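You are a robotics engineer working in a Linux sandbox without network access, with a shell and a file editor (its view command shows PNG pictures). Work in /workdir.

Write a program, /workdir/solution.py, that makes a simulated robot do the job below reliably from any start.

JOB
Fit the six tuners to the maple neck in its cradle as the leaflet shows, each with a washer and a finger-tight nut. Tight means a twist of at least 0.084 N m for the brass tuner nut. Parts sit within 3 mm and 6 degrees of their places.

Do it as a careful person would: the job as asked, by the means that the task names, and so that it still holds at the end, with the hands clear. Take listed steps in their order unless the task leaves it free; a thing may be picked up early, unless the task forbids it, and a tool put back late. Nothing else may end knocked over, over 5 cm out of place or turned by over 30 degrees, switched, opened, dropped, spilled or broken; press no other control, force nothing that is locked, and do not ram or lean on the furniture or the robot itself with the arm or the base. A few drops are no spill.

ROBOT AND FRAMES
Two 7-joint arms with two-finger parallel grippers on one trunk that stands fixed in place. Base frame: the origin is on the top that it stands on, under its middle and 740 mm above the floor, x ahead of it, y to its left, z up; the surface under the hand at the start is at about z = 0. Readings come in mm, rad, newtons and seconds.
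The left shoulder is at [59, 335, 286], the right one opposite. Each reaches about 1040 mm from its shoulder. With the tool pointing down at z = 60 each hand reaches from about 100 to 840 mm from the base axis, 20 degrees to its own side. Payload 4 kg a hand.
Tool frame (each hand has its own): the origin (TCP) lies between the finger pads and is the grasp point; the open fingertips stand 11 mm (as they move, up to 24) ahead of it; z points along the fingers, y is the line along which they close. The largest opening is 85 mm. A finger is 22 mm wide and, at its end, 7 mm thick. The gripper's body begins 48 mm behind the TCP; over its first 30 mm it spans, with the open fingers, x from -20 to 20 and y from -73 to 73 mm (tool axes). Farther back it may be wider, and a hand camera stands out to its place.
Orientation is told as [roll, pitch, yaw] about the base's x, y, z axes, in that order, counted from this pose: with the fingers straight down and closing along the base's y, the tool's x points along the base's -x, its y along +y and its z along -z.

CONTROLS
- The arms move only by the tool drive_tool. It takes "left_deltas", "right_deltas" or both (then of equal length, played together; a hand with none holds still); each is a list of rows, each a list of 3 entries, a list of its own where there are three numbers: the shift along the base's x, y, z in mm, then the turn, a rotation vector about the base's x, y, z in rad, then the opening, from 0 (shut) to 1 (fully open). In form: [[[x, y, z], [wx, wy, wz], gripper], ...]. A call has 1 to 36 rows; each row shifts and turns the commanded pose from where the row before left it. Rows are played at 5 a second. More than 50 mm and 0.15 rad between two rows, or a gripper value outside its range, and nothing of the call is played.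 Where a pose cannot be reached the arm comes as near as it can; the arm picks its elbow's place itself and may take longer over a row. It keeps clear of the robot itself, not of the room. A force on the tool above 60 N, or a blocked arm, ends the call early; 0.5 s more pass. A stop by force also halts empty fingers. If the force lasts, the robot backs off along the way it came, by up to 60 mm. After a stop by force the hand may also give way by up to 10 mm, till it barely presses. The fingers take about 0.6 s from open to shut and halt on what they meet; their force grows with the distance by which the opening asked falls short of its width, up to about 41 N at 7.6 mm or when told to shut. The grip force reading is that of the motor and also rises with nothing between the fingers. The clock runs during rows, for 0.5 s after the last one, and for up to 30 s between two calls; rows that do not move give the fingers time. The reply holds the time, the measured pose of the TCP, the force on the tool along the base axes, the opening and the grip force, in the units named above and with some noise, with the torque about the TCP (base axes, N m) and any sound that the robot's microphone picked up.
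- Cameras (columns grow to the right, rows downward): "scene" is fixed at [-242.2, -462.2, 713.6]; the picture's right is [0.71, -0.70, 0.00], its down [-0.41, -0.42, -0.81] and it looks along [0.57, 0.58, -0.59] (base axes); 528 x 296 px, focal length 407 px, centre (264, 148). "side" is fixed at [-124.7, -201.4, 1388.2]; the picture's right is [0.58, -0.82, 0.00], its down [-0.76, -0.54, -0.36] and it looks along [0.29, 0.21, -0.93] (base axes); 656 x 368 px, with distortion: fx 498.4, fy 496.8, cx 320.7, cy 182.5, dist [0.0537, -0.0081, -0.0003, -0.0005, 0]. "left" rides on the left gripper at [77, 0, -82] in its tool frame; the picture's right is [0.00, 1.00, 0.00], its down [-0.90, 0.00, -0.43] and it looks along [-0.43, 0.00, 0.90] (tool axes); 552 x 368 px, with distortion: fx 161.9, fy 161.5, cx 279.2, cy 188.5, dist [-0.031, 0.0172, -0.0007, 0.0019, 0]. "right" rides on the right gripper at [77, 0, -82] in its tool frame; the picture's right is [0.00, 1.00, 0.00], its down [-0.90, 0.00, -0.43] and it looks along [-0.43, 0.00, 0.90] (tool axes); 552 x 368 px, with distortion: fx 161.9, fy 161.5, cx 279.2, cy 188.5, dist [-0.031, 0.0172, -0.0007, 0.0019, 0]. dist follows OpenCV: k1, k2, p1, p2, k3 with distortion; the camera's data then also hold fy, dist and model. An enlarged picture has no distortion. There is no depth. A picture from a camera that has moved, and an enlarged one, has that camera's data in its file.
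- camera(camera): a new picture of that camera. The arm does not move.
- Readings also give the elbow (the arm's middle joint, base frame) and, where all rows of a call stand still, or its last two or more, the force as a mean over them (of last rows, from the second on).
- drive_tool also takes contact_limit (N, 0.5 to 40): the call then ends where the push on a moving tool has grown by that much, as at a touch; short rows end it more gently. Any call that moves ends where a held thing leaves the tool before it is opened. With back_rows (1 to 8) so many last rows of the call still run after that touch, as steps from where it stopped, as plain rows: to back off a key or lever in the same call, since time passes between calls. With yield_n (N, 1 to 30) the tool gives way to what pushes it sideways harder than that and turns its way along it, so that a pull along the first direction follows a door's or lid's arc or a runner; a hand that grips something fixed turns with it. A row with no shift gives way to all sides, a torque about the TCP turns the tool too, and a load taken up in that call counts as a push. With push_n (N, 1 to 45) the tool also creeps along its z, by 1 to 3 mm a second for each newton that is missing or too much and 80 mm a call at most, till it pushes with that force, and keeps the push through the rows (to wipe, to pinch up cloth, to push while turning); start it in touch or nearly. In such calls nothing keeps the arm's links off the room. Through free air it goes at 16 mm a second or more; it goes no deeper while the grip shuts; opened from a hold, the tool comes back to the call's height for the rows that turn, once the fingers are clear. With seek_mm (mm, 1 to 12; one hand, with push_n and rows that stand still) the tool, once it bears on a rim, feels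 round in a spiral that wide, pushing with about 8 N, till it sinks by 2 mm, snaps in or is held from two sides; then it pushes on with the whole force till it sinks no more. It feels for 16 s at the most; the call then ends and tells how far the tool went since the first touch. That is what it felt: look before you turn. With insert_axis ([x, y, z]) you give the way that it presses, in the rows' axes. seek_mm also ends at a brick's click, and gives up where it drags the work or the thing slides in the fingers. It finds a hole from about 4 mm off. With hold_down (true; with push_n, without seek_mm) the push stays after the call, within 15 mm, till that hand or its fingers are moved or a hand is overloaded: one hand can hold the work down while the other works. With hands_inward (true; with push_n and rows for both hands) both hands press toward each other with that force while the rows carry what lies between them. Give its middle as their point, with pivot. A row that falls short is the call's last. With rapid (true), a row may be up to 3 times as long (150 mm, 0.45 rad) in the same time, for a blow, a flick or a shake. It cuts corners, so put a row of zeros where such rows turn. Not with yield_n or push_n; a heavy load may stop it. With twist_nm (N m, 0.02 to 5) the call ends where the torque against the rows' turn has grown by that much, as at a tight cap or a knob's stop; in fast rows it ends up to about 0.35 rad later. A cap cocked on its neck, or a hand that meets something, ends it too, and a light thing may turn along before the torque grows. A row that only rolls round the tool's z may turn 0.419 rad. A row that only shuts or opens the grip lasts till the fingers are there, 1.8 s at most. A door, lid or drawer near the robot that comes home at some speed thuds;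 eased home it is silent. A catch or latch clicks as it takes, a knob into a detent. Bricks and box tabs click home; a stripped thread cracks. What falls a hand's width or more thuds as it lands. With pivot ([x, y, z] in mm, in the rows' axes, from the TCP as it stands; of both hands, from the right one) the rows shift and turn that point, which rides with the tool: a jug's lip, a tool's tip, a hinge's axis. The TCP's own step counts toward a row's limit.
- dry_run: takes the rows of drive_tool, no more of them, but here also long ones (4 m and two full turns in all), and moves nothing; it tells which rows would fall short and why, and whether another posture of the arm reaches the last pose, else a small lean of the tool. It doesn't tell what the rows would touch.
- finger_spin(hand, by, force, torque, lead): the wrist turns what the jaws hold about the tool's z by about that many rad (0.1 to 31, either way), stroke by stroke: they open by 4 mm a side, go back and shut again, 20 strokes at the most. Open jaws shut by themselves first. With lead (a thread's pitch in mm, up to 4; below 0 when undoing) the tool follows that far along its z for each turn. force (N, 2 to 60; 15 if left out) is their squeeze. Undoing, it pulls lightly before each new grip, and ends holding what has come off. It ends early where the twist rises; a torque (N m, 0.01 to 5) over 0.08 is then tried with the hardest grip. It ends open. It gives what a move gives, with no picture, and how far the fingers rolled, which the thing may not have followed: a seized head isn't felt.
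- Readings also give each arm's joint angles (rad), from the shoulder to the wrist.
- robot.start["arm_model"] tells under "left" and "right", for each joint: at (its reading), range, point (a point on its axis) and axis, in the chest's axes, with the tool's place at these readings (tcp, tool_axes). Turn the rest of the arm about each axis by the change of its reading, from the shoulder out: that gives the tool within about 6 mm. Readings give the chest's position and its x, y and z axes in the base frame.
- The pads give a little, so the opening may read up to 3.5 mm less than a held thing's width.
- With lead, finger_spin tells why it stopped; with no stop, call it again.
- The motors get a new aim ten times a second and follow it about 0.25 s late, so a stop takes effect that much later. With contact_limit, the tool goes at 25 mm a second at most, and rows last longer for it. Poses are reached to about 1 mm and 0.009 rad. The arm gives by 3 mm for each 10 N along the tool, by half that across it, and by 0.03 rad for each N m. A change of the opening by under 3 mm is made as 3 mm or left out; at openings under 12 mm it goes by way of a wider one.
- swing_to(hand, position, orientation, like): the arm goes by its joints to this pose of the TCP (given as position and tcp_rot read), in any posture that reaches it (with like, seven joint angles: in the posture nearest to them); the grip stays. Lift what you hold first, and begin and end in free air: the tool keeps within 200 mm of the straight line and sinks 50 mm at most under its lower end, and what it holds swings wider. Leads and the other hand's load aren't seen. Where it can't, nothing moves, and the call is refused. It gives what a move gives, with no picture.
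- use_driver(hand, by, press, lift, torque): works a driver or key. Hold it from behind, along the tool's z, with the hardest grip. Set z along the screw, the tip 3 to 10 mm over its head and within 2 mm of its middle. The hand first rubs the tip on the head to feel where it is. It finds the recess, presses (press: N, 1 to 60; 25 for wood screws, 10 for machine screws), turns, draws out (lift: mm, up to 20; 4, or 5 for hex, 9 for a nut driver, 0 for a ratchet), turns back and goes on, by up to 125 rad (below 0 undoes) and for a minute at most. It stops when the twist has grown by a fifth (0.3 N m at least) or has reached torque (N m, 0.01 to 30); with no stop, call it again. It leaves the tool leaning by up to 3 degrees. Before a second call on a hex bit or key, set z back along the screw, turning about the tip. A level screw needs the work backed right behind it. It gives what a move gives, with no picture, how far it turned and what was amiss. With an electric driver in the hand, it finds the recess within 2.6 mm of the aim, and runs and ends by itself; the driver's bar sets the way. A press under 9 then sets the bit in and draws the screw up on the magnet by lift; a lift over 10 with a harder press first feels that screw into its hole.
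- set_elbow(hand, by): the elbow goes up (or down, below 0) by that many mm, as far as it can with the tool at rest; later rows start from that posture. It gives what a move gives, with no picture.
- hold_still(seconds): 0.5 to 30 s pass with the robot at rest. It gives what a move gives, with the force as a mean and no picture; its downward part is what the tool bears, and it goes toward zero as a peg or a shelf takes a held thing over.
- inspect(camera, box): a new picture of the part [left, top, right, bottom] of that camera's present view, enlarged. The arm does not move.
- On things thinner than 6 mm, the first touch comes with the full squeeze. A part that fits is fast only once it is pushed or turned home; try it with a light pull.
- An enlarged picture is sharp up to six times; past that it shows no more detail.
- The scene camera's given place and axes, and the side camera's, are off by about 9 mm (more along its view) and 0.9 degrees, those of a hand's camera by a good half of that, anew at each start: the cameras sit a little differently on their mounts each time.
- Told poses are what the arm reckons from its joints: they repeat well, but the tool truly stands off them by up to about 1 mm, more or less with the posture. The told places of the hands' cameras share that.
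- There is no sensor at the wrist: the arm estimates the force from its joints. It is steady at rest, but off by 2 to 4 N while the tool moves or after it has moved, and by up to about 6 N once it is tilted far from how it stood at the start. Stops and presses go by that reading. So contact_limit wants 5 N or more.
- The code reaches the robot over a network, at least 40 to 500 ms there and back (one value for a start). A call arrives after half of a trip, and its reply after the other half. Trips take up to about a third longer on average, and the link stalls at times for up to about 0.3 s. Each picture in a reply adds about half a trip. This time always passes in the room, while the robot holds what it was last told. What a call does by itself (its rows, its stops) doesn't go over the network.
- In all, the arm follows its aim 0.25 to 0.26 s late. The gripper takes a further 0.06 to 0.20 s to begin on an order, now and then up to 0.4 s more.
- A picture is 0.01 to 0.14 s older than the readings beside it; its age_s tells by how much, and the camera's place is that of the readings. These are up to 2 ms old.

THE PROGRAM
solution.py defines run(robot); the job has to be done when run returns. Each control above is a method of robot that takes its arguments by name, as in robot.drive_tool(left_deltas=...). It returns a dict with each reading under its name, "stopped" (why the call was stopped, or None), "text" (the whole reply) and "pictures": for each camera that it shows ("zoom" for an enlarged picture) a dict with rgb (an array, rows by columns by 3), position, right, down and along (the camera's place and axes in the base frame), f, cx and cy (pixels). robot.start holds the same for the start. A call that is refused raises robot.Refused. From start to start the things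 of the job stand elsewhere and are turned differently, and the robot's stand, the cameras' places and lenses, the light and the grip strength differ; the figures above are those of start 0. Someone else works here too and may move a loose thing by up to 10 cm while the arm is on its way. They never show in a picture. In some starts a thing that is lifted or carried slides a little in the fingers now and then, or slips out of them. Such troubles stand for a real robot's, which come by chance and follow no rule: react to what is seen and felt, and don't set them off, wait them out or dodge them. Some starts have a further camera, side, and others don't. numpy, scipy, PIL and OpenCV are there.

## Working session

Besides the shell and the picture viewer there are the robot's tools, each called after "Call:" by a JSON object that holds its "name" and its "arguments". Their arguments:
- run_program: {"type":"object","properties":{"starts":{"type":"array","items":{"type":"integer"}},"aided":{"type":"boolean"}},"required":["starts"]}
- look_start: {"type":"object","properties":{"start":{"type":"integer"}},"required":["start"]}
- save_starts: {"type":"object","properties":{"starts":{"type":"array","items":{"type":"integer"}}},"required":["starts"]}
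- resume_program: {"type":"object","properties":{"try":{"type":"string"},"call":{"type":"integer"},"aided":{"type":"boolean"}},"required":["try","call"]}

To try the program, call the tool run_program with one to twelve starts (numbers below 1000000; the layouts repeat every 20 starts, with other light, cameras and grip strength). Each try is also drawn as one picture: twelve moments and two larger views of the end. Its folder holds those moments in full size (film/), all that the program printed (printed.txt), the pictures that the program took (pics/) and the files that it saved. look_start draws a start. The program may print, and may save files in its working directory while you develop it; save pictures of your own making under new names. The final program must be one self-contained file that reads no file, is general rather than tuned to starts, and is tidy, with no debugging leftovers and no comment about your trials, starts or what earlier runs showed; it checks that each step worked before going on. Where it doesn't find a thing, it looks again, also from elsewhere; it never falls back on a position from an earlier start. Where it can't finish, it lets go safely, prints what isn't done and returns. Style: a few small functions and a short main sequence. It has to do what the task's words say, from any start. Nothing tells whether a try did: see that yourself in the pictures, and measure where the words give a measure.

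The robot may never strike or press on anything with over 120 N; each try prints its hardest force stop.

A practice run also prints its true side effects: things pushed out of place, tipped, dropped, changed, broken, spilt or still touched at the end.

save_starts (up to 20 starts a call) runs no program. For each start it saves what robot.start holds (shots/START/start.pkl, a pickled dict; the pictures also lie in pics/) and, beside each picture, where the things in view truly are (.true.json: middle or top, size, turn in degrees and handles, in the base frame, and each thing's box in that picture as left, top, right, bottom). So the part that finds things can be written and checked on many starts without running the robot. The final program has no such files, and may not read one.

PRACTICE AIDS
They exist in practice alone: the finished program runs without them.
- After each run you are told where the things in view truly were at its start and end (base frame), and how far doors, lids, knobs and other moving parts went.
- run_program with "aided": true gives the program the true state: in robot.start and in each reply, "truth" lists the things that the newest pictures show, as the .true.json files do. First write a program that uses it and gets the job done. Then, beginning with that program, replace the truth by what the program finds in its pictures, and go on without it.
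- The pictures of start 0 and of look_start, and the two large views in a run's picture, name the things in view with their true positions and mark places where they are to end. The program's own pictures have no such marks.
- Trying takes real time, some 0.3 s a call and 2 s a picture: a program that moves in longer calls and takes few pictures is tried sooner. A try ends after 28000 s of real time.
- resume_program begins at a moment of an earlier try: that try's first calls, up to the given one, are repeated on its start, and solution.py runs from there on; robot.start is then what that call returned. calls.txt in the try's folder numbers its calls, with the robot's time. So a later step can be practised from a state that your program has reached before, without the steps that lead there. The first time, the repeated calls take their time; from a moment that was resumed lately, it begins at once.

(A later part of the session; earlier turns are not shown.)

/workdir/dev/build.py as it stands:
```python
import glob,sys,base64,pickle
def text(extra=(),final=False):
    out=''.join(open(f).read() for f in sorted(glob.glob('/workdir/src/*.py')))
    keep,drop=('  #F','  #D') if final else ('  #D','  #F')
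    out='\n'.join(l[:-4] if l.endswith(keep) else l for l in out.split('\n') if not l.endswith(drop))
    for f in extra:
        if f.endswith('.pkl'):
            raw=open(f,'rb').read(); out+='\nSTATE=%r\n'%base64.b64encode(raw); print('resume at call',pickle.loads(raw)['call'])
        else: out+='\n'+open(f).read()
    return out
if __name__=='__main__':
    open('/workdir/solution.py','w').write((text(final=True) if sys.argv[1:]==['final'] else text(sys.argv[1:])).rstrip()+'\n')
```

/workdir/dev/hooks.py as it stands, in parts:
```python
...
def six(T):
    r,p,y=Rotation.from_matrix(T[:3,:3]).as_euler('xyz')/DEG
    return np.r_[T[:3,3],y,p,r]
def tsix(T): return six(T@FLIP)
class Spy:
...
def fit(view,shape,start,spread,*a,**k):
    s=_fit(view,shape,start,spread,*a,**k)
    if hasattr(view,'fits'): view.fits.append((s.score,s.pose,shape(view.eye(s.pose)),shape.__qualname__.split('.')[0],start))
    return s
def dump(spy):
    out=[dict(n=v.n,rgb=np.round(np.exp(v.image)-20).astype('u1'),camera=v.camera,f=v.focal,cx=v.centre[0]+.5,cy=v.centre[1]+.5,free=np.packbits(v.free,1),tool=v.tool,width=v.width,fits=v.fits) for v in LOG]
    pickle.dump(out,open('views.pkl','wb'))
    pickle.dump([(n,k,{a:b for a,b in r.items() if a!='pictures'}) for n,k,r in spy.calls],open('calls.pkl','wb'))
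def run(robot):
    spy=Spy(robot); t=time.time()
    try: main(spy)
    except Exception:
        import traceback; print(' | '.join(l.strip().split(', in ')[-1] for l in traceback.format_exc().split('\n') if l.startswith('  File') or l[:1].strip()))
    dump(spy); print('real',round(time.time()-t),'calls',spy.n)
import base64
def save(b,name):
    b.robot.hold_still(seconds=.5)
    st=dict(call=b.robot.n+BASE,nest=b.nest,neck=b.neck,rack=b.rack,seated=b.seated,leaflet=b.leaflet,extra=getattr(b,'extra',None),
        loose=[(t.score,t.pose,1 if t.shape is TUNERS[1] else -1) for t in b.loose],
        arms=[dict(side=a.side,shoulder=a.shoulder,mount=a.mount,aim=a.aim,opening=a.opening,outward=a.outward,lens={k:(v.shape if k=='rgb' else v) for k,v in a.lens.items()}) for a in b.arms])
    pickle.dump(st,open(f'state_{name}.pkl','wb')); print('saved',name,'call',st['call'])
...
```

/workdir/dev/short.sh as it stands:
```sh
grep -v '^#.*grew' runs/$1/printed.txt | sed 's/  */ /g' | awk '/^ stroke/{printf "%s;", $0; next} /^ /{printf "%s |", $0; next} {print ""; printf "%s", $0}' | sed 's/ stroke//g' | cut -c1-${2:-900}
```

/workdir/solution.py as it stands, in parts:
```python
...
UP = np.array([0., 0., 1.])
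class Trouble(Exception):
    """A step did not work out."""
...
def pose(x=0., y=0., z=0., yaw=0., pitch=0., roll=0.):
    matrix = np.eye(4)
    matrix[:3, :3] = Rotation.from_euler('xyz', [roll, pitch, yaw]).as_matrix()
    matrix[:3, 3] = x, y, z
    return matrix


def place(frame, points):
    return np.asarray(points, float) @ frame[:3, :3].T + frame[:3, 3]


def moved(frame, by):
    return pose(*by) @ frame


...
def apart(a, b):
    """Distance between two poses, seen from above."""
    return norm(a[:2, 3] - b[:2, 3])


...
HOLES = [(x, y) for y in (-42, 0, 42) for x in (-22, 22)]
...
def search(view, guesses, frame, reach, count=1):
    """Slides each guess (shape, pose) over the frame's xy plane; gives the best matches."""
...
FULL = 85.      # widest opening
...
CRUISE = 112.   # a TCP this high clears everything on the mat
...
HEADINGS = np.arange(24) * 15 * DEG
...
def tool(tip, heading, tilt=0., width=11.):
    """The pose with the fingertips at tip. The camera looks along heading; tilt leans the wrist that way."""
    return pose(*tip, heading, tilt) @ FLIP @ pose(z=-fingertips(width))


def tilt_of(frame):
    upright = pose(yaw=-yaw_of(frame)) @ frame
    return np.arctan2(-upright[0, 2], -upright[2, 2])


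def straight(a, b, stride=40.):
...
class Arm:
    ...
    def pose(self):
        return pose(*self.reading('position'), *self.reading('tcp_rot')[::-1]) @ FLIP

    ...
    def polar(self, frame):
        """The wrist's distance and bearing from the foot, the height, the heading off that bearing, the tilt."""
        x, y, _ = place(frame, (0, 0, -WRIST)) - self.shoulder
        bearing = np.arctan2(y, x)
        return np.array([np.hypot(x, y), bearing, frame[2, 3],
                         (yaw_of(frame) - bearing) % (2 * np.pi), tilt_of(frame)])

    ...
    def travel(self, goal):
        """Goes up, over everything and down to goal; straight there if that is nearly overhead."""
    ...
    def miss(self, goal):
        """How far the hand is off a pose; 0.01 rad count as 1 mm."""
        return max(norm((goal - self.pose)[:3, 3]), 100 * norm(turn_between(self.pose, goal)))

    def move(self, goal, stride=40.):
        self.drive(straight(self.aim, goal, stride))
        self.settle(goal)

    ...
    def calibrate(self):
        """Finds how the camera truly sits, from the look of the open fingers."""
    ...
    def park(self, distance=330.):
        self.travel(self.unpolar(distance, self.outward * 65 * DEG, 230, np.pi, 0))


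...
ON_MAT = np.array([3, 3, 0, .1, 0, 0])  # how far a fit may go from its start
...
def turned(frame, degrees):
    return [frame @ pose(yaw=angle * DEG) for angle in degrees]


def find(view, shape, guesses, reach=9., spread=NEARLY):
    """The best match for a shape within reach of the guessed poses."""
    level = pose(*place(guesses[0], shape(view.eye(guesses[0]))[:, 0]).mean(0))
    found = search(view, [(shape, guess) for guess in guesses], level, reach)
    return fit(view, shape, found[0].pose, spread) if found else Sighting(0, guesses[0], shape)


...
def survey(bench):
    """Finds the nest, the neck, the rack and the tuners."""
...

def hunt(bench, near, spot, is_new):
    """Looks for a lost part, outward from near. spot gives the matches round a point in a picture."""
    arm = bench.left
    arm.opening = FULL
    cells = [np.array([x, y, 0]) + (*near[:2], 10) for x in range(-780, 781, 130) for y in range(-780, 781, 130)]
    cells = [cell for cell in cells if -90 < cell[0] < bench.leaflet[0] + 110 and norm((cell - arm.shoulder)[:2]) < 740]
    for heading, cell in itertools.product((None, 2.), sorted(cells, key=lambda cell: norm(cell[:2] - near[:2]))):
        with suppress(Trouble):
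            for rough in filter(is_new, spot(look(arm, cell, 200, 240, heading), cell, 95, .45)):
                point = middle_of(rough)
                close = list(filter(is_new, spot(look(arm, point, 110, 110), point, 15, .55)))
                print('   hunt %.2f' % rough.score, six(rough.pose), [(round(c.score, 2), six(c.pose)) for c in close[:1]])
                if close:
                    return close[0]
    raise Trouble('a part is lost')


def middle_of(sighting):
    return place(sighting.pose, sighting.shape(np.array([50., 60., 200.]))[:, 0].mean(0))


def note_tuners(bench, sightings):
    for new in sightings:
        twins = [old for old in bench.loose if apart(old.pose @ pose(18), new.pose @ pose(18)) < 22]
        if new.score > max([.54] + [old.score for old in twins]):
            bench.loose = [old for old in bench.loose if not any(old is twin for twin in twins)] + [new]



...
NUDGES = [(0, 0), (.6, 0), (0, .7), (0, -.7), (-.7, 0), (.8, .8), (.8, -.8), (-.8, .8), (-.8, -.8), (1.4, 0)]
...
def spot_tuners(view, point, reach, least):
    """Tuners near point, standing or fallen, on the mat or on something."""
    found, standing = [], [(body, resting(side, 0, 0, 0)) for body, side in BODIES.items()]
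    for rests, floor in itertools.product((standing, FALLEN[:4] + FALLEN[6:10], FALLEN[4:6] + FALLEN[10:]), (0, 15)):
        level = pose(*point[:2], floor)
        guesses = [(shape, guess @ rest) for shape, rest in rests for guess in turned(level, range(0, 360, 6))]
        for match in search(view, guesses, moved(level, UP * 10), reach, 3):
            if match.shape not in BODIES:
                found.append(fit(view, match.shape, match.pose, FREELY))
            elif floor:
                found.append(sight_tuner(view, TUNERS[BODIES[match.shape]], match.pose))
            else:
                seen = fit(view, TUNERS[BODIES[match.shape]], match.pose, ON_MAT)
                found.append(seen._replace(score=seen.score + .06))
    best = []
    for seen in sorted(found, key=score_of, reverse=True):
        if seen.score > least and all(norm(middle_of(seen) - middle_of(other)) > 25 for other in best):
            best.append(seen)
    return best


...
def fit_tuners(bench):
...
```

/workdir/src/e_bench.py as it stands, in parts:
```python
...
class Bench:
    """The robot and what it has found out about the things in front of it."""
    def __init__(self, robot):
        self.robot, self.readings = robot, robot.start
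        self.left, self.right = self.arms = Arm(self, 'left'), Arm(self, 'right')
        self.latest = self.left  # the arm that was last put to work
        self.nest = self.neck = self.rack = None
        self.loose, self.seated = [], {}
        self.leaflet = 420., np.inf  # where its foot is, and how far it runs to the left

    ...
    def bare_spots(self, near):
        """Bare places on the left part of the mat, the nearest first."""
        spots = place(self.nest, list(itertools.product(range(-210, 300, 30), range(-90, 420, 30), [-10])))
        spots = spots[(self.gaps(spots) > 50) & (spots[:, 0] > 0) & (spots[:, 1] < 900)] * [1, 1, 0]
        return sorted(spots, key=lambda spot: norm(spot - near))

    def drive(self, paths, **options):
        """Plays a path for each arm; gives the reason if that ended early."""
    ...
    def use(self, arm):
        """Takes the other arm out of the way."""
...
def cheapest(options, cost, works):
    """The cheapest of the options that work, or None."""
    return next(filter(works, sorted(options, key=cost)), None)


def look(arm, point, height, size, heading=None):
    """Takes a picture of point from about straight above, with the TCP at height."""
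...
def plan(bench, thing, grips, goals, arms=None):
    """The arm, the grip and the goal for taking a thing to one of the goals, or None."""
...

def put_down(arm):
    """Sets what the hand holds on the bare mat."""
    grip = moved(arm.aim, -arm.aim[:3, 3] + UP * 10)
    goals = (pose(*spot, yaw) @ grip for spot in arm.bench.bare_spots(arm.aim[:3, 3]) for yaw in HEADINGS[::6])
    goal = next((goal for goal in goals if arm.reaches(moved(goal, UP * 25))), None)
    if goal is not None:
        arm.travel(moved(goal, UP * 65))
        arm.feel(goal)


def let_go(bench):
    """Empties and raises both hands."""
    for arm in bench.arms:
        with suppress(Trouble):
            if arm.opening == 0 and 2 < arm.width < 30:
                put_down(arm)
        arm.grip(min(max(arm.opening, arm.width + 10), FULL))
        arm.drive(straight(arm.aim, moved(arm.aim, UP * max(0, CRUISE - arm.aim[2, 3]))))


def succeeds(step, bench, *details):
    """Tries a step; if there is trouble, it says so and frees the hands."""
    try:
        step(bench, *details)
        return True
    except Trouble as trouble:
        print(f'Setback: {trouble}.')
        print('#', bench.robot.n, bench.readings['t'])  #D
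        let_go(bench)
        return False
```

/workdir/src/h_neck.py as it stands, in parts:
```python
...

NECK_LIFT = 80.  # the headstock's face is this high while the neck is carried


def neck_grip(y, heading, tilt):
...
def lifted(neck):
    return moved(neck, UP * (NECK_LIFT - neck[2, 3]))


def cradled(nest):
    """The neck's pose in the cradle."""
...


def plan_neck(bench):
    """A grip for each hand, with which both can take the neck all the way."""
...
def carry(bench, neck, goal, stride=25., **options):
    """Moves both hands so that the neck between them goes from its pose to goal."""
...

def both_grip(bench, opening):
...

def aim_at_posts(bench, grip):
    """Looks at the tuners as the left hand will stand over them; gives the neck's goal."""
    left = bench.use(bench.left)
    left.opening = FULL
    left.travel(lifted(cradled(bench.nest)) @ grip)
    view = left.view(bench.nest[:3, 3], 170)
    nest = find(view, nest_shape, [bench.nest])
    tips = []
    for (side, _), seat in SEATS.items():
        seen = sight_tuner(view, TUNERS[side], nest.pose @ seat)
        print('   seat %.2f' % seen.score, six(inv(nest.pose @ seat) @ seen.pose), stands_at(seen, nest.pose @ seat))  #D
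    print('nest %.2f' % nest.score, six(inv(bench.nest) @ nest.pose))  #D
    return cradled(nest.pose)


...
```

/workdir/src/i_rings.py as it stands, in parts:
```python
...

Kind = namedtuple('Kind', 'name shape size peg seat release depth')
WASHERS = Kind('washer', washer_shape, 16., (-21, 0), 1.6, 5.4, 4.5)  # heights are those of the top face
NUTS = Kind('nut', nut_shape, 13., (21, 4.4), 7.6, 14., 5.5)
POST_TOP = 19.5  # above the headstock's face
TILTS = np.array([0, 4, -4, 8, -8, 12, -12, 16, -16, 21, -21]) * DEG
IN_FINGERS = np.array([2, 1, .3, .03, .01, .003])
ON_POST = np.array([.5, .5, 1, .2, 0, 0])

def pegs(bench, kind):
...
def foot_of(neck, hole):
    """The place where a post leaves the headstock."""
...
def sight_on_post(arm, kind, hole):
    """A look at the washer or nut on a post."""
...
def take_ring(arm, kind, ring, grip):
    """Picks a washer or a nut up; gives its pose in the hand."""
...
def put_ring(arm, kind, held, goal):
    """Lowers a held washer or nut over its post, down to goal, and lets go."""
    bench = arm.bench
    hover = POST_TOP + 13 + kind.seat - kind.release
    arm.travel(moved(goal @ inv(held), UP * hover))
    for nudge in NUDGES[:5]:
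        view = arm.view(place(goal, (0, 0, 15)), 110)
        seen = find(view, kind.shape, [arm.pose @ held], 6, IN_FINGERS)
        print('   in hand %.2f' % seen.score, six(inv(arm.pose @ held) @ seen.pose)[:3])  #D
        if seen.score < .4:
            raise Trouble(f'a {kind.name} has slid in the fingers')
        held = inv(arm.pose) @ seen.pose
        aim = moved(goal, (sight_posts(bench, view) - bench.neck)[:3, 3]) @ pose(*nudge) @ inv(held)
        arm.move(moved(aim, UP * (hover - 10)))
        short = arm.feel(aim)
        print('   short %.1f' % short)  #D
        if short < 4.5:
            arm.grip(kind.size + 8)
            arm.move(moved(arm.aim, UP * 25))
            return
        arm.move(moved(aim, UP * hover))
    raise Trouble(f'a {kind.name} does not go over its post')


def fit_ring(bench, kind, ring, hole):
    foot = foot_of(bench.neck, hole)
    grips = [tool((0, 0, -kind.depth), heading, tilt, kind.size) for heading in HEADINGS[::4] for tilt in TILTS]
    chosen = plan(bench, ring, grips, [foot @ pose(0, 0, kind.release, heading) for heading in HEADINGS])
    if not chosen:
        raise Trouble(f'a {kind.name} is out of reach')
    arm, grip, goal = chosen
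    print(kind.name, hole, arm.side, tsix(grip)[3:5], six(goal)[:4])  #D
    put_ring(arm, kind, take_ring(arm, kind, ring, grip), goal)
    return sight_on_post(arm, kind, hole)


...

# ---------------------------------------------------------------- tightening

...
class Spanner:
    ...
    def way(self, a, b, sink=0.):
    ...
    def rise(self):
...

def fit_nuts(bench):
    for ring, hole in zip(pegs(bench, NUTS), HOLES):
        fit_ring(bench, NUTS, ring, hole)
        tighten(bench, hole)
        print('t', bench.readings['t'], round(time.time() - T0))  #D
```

View /workdir/view/a.png

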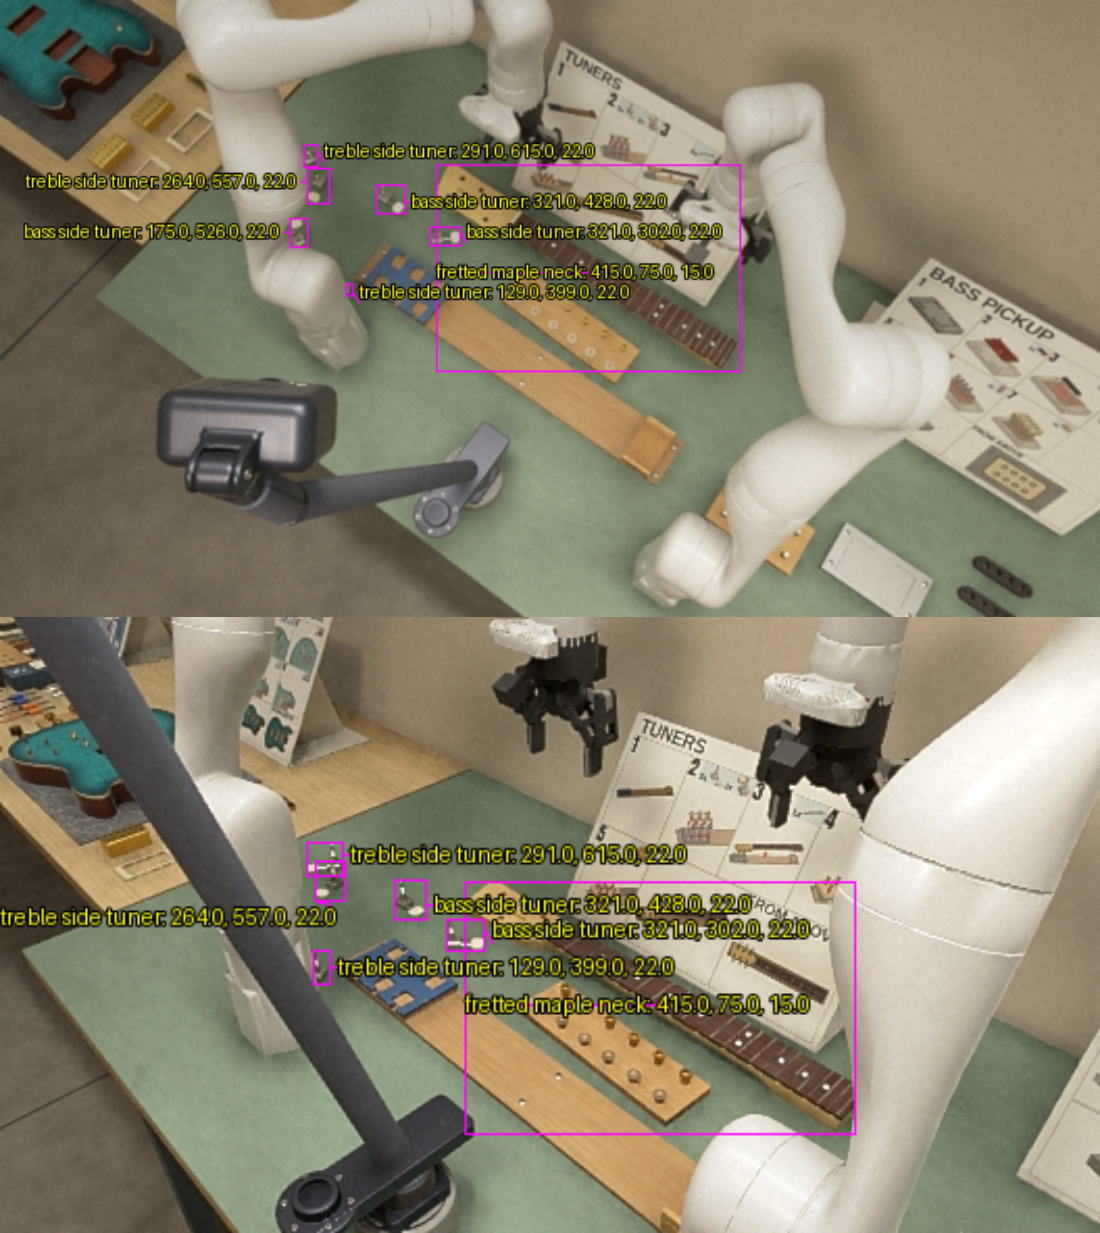

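```bash
cd /workdir; python3 - <<'E'
def sub(f,*pairs):
    p=f'/workdir/src/{f}.py'; s=open(p).read()
    for a,b in pairs:
        assert s.count(a)==1,(f,a,s.count(a)); s=s.replace(a,b)
    open(p,'w').write(s)
s=open('src/e_bench.py').read()
a=s.index('def put_down'); b=s.index('def succeeds')
s=s[:a]+'''def let_go(bench):
    """Sets down what the hands hold, a small part on the bare mat, and raises them."""
    holders = [arm for arm in bench.arms if arm.opening == 0 and arm.width > 2]
    with suppress(Trouble):
        for arm in (arm for arm in holders if arm.width < 30):
            grip = moved(arm.aim, UP * 35 - arm.aim[:3, 3])
            goals = (pose(*spot, yaw) @ grip for spot in bench.bare_spots(arm.aim[:3, 3]) for yaw in HEADINGS[::6])
            arm.travel(moved(next(filter(arm.reaches, goals), arm.aim), UP * 40))
        if holders:
            down = UP * (15 - min(arm.aim[2, 3] for arm in holders))
            bench.drive({arm: straight(arm.aim, moved(arm.aim, down), 3) for arm in holders}, contact_limit=8)
    for arm in bench.arms:
        arm.opening = min(max(arm.opening, arm.width + 12), FULL)
    bench.drive({arm: [arm.aim] for arm in bench.arms})
    for arm in bench.arms:
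        arm.drive(straight(arm.aim, moved(arm.aim, UP * max(0, CRUISE - arm.aim[2, 3]))))


'''+s[b:]
s=s.replace("range(-90, 420, 30)","range(-90, 301, 30)").replace(" & (spots[:, 1] < 900)","")
s=s.replace("self.loose, self.seated = [], {}","self.loose, self.seated, self.spares = [], {}, {}")
open('src/e_bench.py','w').write(s)

s=open('src/h_neck.py').read()
a=s.index('def aim_at_posts')
s=s[:a]+'''def sight_neck(bench):
    """Finds the neck on the mat afresh, since it may have been moved."""
    def spot(view, point, reach, least):
        seen = find(view, head_shape, turned(pose(*point[:2], 14.5), range(-45, 46, 3)), reach, ON_MAT)
        return [seen] * bool(seen.score > least)

    head = hunt(bench, bench.neck[:3, 3], spot, size=170).pose
    view = look(bench.left, place(head, (0, -120, 0)), 200, 330, 0.)
    seen = fit(view, neck_shape, find(view, head_shape, [head]).pose, ON_MAT)
    print('neck %.2f' % seen.score, six(seen.pose), six(inv(bench.neck) @ seen.pose))  #D
    bench.neck = seen.pose


def aim_at_posts(bench, grip):
    """Looks at the nest as the left hand will stand over it; gives the neck's goal."""
    left = bench.use(bench.left)
    left.travel(lifted(cradled(bench.nest)) @ grip)
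    nest = find(left.view(bench.nest[:3, 3], 170), nest_shape, [bench.nest])
    print('   nest %.2f' % nest.score, six(inv(bench.nest) @ nest.pose))  #D
    return cradled(nest.pose if nest.score > .35 else bench.nest)


def take_neck(bench, grips):
    """Grips the neck with both hands; gives its pose in the left one."""
    left, hands = bench.left, dict(zip(bench.arms, grips))
    for arm, grip in hands.items():
        arm.opening = FULL
        arm.travel(moved(bench.neck @ grip, UP * 45))
    seen = find(left.view(place(bench.neck, (0, -20, 0)), 170), head_shape, [bench.neck])
    print('   neck near %.2f' % seen.score, six(inv(bench.neck) @ seen.pose))  #D
    if seen.score < .5:
        raise Trouble('the neck is not where it was')
    for arm, grip in hands.items():
        arm.move(moved(seen.pose @ grip, UP * 30))
    bench.drive({arm: straight(moved(seen.pose @ grip, UP * 30), seen.pose @ grip, 5) for arm, grip in hands.items()},
                contact_limit=10)
    if max(arm.miss(seen.pose @ grip) for arm, grip in hands.items()) > 4:
        raise Trouble('the fingers met something beside the neck')
    held = inv(left.pose) @ seen.pose
    both_grip(bench, 0)
    print('   widths', left.width, bench.right.width)  #D
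    if not all(38 < arm.width < 80 for arm in hands):
        raise Trouble('the fingers missed the neck')
    return held


def lower_neck(bench, held, goal):
    """Lowers the held neck over the posts; tells whether it went all the way."""
    left = bench.left
    for height, stop in ((NECK_LIFT - goal[2, 3], 20), (20, -4)):
        seen = find(left.view(place(goal, (0, 0, height)), 150), head_shape, [left.pose @ held], 9, IN_HANDS)
        print('   in hand %.2f' % seen.score, six(inv(left.pose @ held) @ seen.pose))  #D
        if seen.score < .4:
            raise Trouble('the neck has slid in the fingers')
        held = inv(left.pose) @ seen.pose
        carry(bench, left.aim @ held, moved(goal, UP * (height - 3)))
        carry(bench, moved(goal, UP * (height - 3)), moved(goal, UP * stop), 1.5, contact_limit=12)
        print('   down', six(inv(goal) @ left.pose @ held))  #D
        if (left.pose @ held - goal)[2, 3] > max(stop, 0) + 2.5:
            carry(bench, left.aim @ held, lifted(left.aim @ held), 5)
            return False
    return True


def move_neck(bench):
    sight_neck(bench)
    left, grips = bench.left, plan_neck(bench)
    print('   grips', tsix(grips[0]), tsix(grips[1]))  #D
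    goal = aim_at_posts(bench, grips[0])
    held = take_neck(bench, grips)
    origin = left.aim @ held
    carry(bench, origin, lifted(origin))
    carry(bench, lifted(origin), lifted(goal))
    if not any(lower_neck(bench, held, goal @ pose(*nudge)) for nudge in NUDGES[:5]):
        carry(bench, left.aim @ held, lifted(origin))
        raise Trouble('the neck does not go over the posts')
    both_grip(bench, FULL)
    bench.drive({arm: straight(arm.aim, moved(arm.aim, UP * 60)) for arm in bench.arms})
    bench.neck = goal


def fit_neck(bench):
    for _ in range(4):
        if succeeds(move_neck, bench):
            break
        fit_tuners(bench)
    else:
        raise Trouble('the neck cannot be brought into the cradle')
    goal = cradled(bench.nest)
    seen = find(look(bench.left, goal[:3, 3], 150, 170), posts_shape, [goal], 9, IN_HANDS)
    print('   set %.2f' % seen.score, six(inv(goal) @ seen.pose))  #D
    if seen.score < .3 or norm((seen.pose - goal)[:3, 3]) > 4:
        raise Trouble('the neck does not lie in the cradle')
    bench.neck = moved(goal, (seen.pose - goal)[:3, 3])
'''
s=s.replace('''NECK_LIFT = 80.  # the headstock's face is this high while the neck is carried
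''','''NECK_LIFT = 80.  # the headstock's face is this high while the neck is carried
IN_HANDS = np.array([2, 2, 2, .01, .01, .01])
''')
open('src/h_neck.py','w').write(s)

sub('f_find',('''def hunt(bench, near, spot, is_new):''','''def hunt(bench, near, spot, is_new=bool, size=110):'''),
('look(arm, point, 110, 110), point, 15, .55)))','look(arm, point, size, size), point, 15, .55)))'),
('[(round(c.score, 2), six(c.pose)) for c in close[:1]]',"*['%.2f %s' % (c.score, six(c.pose)) for c in close[:1]]"))

s=open('src/i_rings.py').read()
a=s.index('def fit_ring('); b=s.index('# ---------------------------------------------------------------- tightening')
s=s[:a]+'''def move_ring(bench, kind, ring, hole):
    foot = foot_of(bench.neck, hole)
    grips = [tool((0, 0, -kind.depth), heading, tilt, kind.size) for heading in HEADINGS[::4] for tilt in TILTS]
    chosen = plan(bench, ring, grips, [foot @ pose(0, 0, kind.release, heading) for heading in HEADINGS])
    if not chosen:
        raise Trouble(f'a {kind.name} is out of reach')
    arm, grip, goal = chosen
    print(kind.name, hole, arm.side, tsix(grip)[3:5], six(goal)[:4], bench.robot.n, bench.readings['t'])  #D
    put_ring(arm, kind, take_ring(arm, kind, ring, grip), goal)
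    if not is_on_post(arm, kind, hole):
        raise Trouble(f'a {kind.name} is not to be seen on its post')


def is_on_post(arm, kind, hole):
    seen, gap = sight_on_post(arm, kind, hole)
    return seen.score > .3 and gap < kind.play


def look_at_post(bench, hole):
    """Brings the left hand's camera to where it has a clear view of a post."""
    arm, foot = bench.left, foot_of(bench.neck, hole)
    stands = [foot @ tool((0, 0, 30), heading, tilt) for tilt in TILTS for heading in HEADINGS]
    stand = cheapest(stands, lambda stand: abs(tilt_of(stand)) + .1 * np.cos(arm.polar(stand)[3]), arm.may_reach)
    if stand is None:
        raise Trouble('a post cannot be looked at')
    arm.opening = 40
    bench.use(arm).travel(stand)
    return arm


def find_stray(bench, kind, near):
    """Looks for a washer or a nut that is not where it should be."""
    def spot(view, point, reach, least):
        found = [fit(view, kind.shape, match.pose, ANY_HEIGHT) for z in (4, 19, 42)
                 for match in search(view, [(kind.shape, guess) for guess in turned(pose(*point[:2], z), range(0, 60, 10))],
                                     pose(*point[:2], z), reach, 8)]
        return distinct(found, least + .1, 12)

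    def is_new(seen):
        known = [ring for rings in bench.spares.values() for ring in rings] + [foot_of(bench.neck, hole) for hole in HOLES]
        return all(apart(seen.pose, ring) > 9 for ring in known)

    return hunt(bench, near, spot, is_new, 90).pose


def fit_ring(bench, kind, hole):
    """Brings a washer or a nut onto the post in this hole."""
    for _ in range(4):
        if succeeds(move_ring, bench, kind, bench.spares[kind].pop(0), hole):
            return
        near = bench.latest.aim[:3, 3]
        if is_on_post(look_at_post(bench, hole), kind, hole):
            return
        bench.spares[kind].insert(0, find_stray(bench, kind, near))
    raise Trouble(f'a {kind.name} cannot be brought onto its post')


def fit_washers(bench):
    def spot(view, point, reach, least):
        return distinct([find(view, rack_shape, turned(pose(*point[:2], 21.6), range(-30, 31)), reach, ON_MAT)], least)

    bench.rack = hunt(bench, bench.rack[:3, 3], spot, size=230).pose
    bench.spares = {kind: pegs(bench, kind) for kind in (WASHERS, NUTS)}
    for hole in HOLES:
        fit_ring(bench, WASHERS, hole)


'''+s[b:]
a=s.index('def fit_nuts(')
s=s[:a]+'''def fit_nuts(bench):
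    for hole in HOLES:
        fit_ring(bench, NUTS, hole)
        if not any(succeeds(tighten, bench, hole) for _ in range(3)):
            raise Trouble('a nut cannot be tightened')
'''
s=s.replace("release depth')","release depth play')").replace("5.4, 4.5)  # heights","5.4, 4.5, 2.)  # heights").replace("14., 5.5)","14., 5.5, 11.)")
s=s.replace("ON_POST = ","ANY_HEIGHT = np.array([2, 2, 6, .1, 0, 0])\nON_POST = ")
s=s.replace("arm.move(moved(arm.aim, UP * 25))","arm.rise(25)")
open('src/i_rings.py','w').write(s)
sub('g_tuners',('''    best = []
    for seen in sorted(found, key=score_of, reverse=True):
        if seen.score > least and all(norm(middle_of(seen) - middle_of(other)) > 25 for other in best):
            best.append(seen)
    return best
''','''    return distinct(found, least)
'''))
sub('h_neck',('''        seen = find(view, head_shape, turned(pose(*point[:2], 14.5), range(-45, 46, 3)), reach, ON_MAT)
        return [seen] * bool(seen.score > least)
''','''        return distinct([find(view, head_shape, turned(pose(*point[:2], 14.5), range(-45, 46, 3)), reach, ON_MAT)], least)
'''))
sub('f_find',('''def note_tuners(''','''def distinct(sightings, least, distance=25.):
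    """The good sightings, best first, and of those in one place only the best."""
    best = []
    for seen in sorted(sightings, key=score_of, reverse=True):
        if seen.score > least and all(norm(middle_of(seen) - middle_of(other)) > distance for other in best):
            best.append(seen)
    return best


def note_tuners('''))
open('src/j_main.py','w').write('''

# ---------------------------------------------------------------- the job

def get_ready(bench):
    for arm in bench.arms[::-1]:
        for distance in (330, 400, 470):
            arm.park(distance)
            if arm.calibrate():
                break
        else:
            raise Trouble(f'the {arm.side} camera does not show the fingers')
    survey(bench)


def run(robot):
    bench = Bench(robot)
    steps = [('finding the parts', get_ready), ('the tuners', fit_tuners), ('the neck', fit_neck),
             ('the washers', fit_washers), ('the nuts', fit_nuts)]
    while steps and succeeds(steps[0][1], bench):
        save(bench, steps[0][1].__name__)  #D
        steps.pop(0)
    for arm in bench.arms:
        with suppress(Trouble):
            arm.park()
    print('Not done: ' + ', '.join(name for name, _ in steps) if steps else 'All six tuners are fitted.')
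''')
p='/workdir/dev/hooks.py'; s=open(p).read()
s=s.replace("def run(robot):\n    spy","main=run\ndef run(robot):\n    spy")
s=s.replace("extra=getattr(b,'extra',None),","extra=getattr(b,'extra',None),spares={k.name:v for k,v in b.spares.items()},")
s=s.replace("    arms=[]\n","    b.spares={k:st['spares'][k.name] for k in(WASHERS,NUTS) if k.name in st.get('spares',{})}\n    arms=[]\n")
s=s.replace("    dump(spy); print('real'","    dump(spy); sys.stdout=OUT; txt=BUF.getvalue(); open('log.txt','w').write(txt); print(*[l[:170] for l in txt.split('\\n') if l[:2] in('Se','No','Al','Tr')][-6:],sep='\\n'); print('real'")
s=s.replace("    spy=Spy(robot); t=time.time()\n","    import sys,io\n    spy=Spy(robot); t=time.time(); OUT=sys.stdout; sys.stdout=BUF=io.StringIO()\n")
open(p,'w').write(s)
E
sed -i 's#printed.txt#log.txt#' dev/short.sh; python3 dev/build.py dev/hooks.py; python3 -c "
import solution"; grep -n "def run" solution.py; grep -n "traceback" solution.py | cut -c1-250
```

```text
1346:    def run_down(self, turns):
1419:def run(robot):
1470:def run(robot):
1475:        import traceback; print(' | '.join(l.strip().split(', in ')[-1] for l in traceback.format_exc().split('\n') if l.startswith('  File') or l[:1].strip()))
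```

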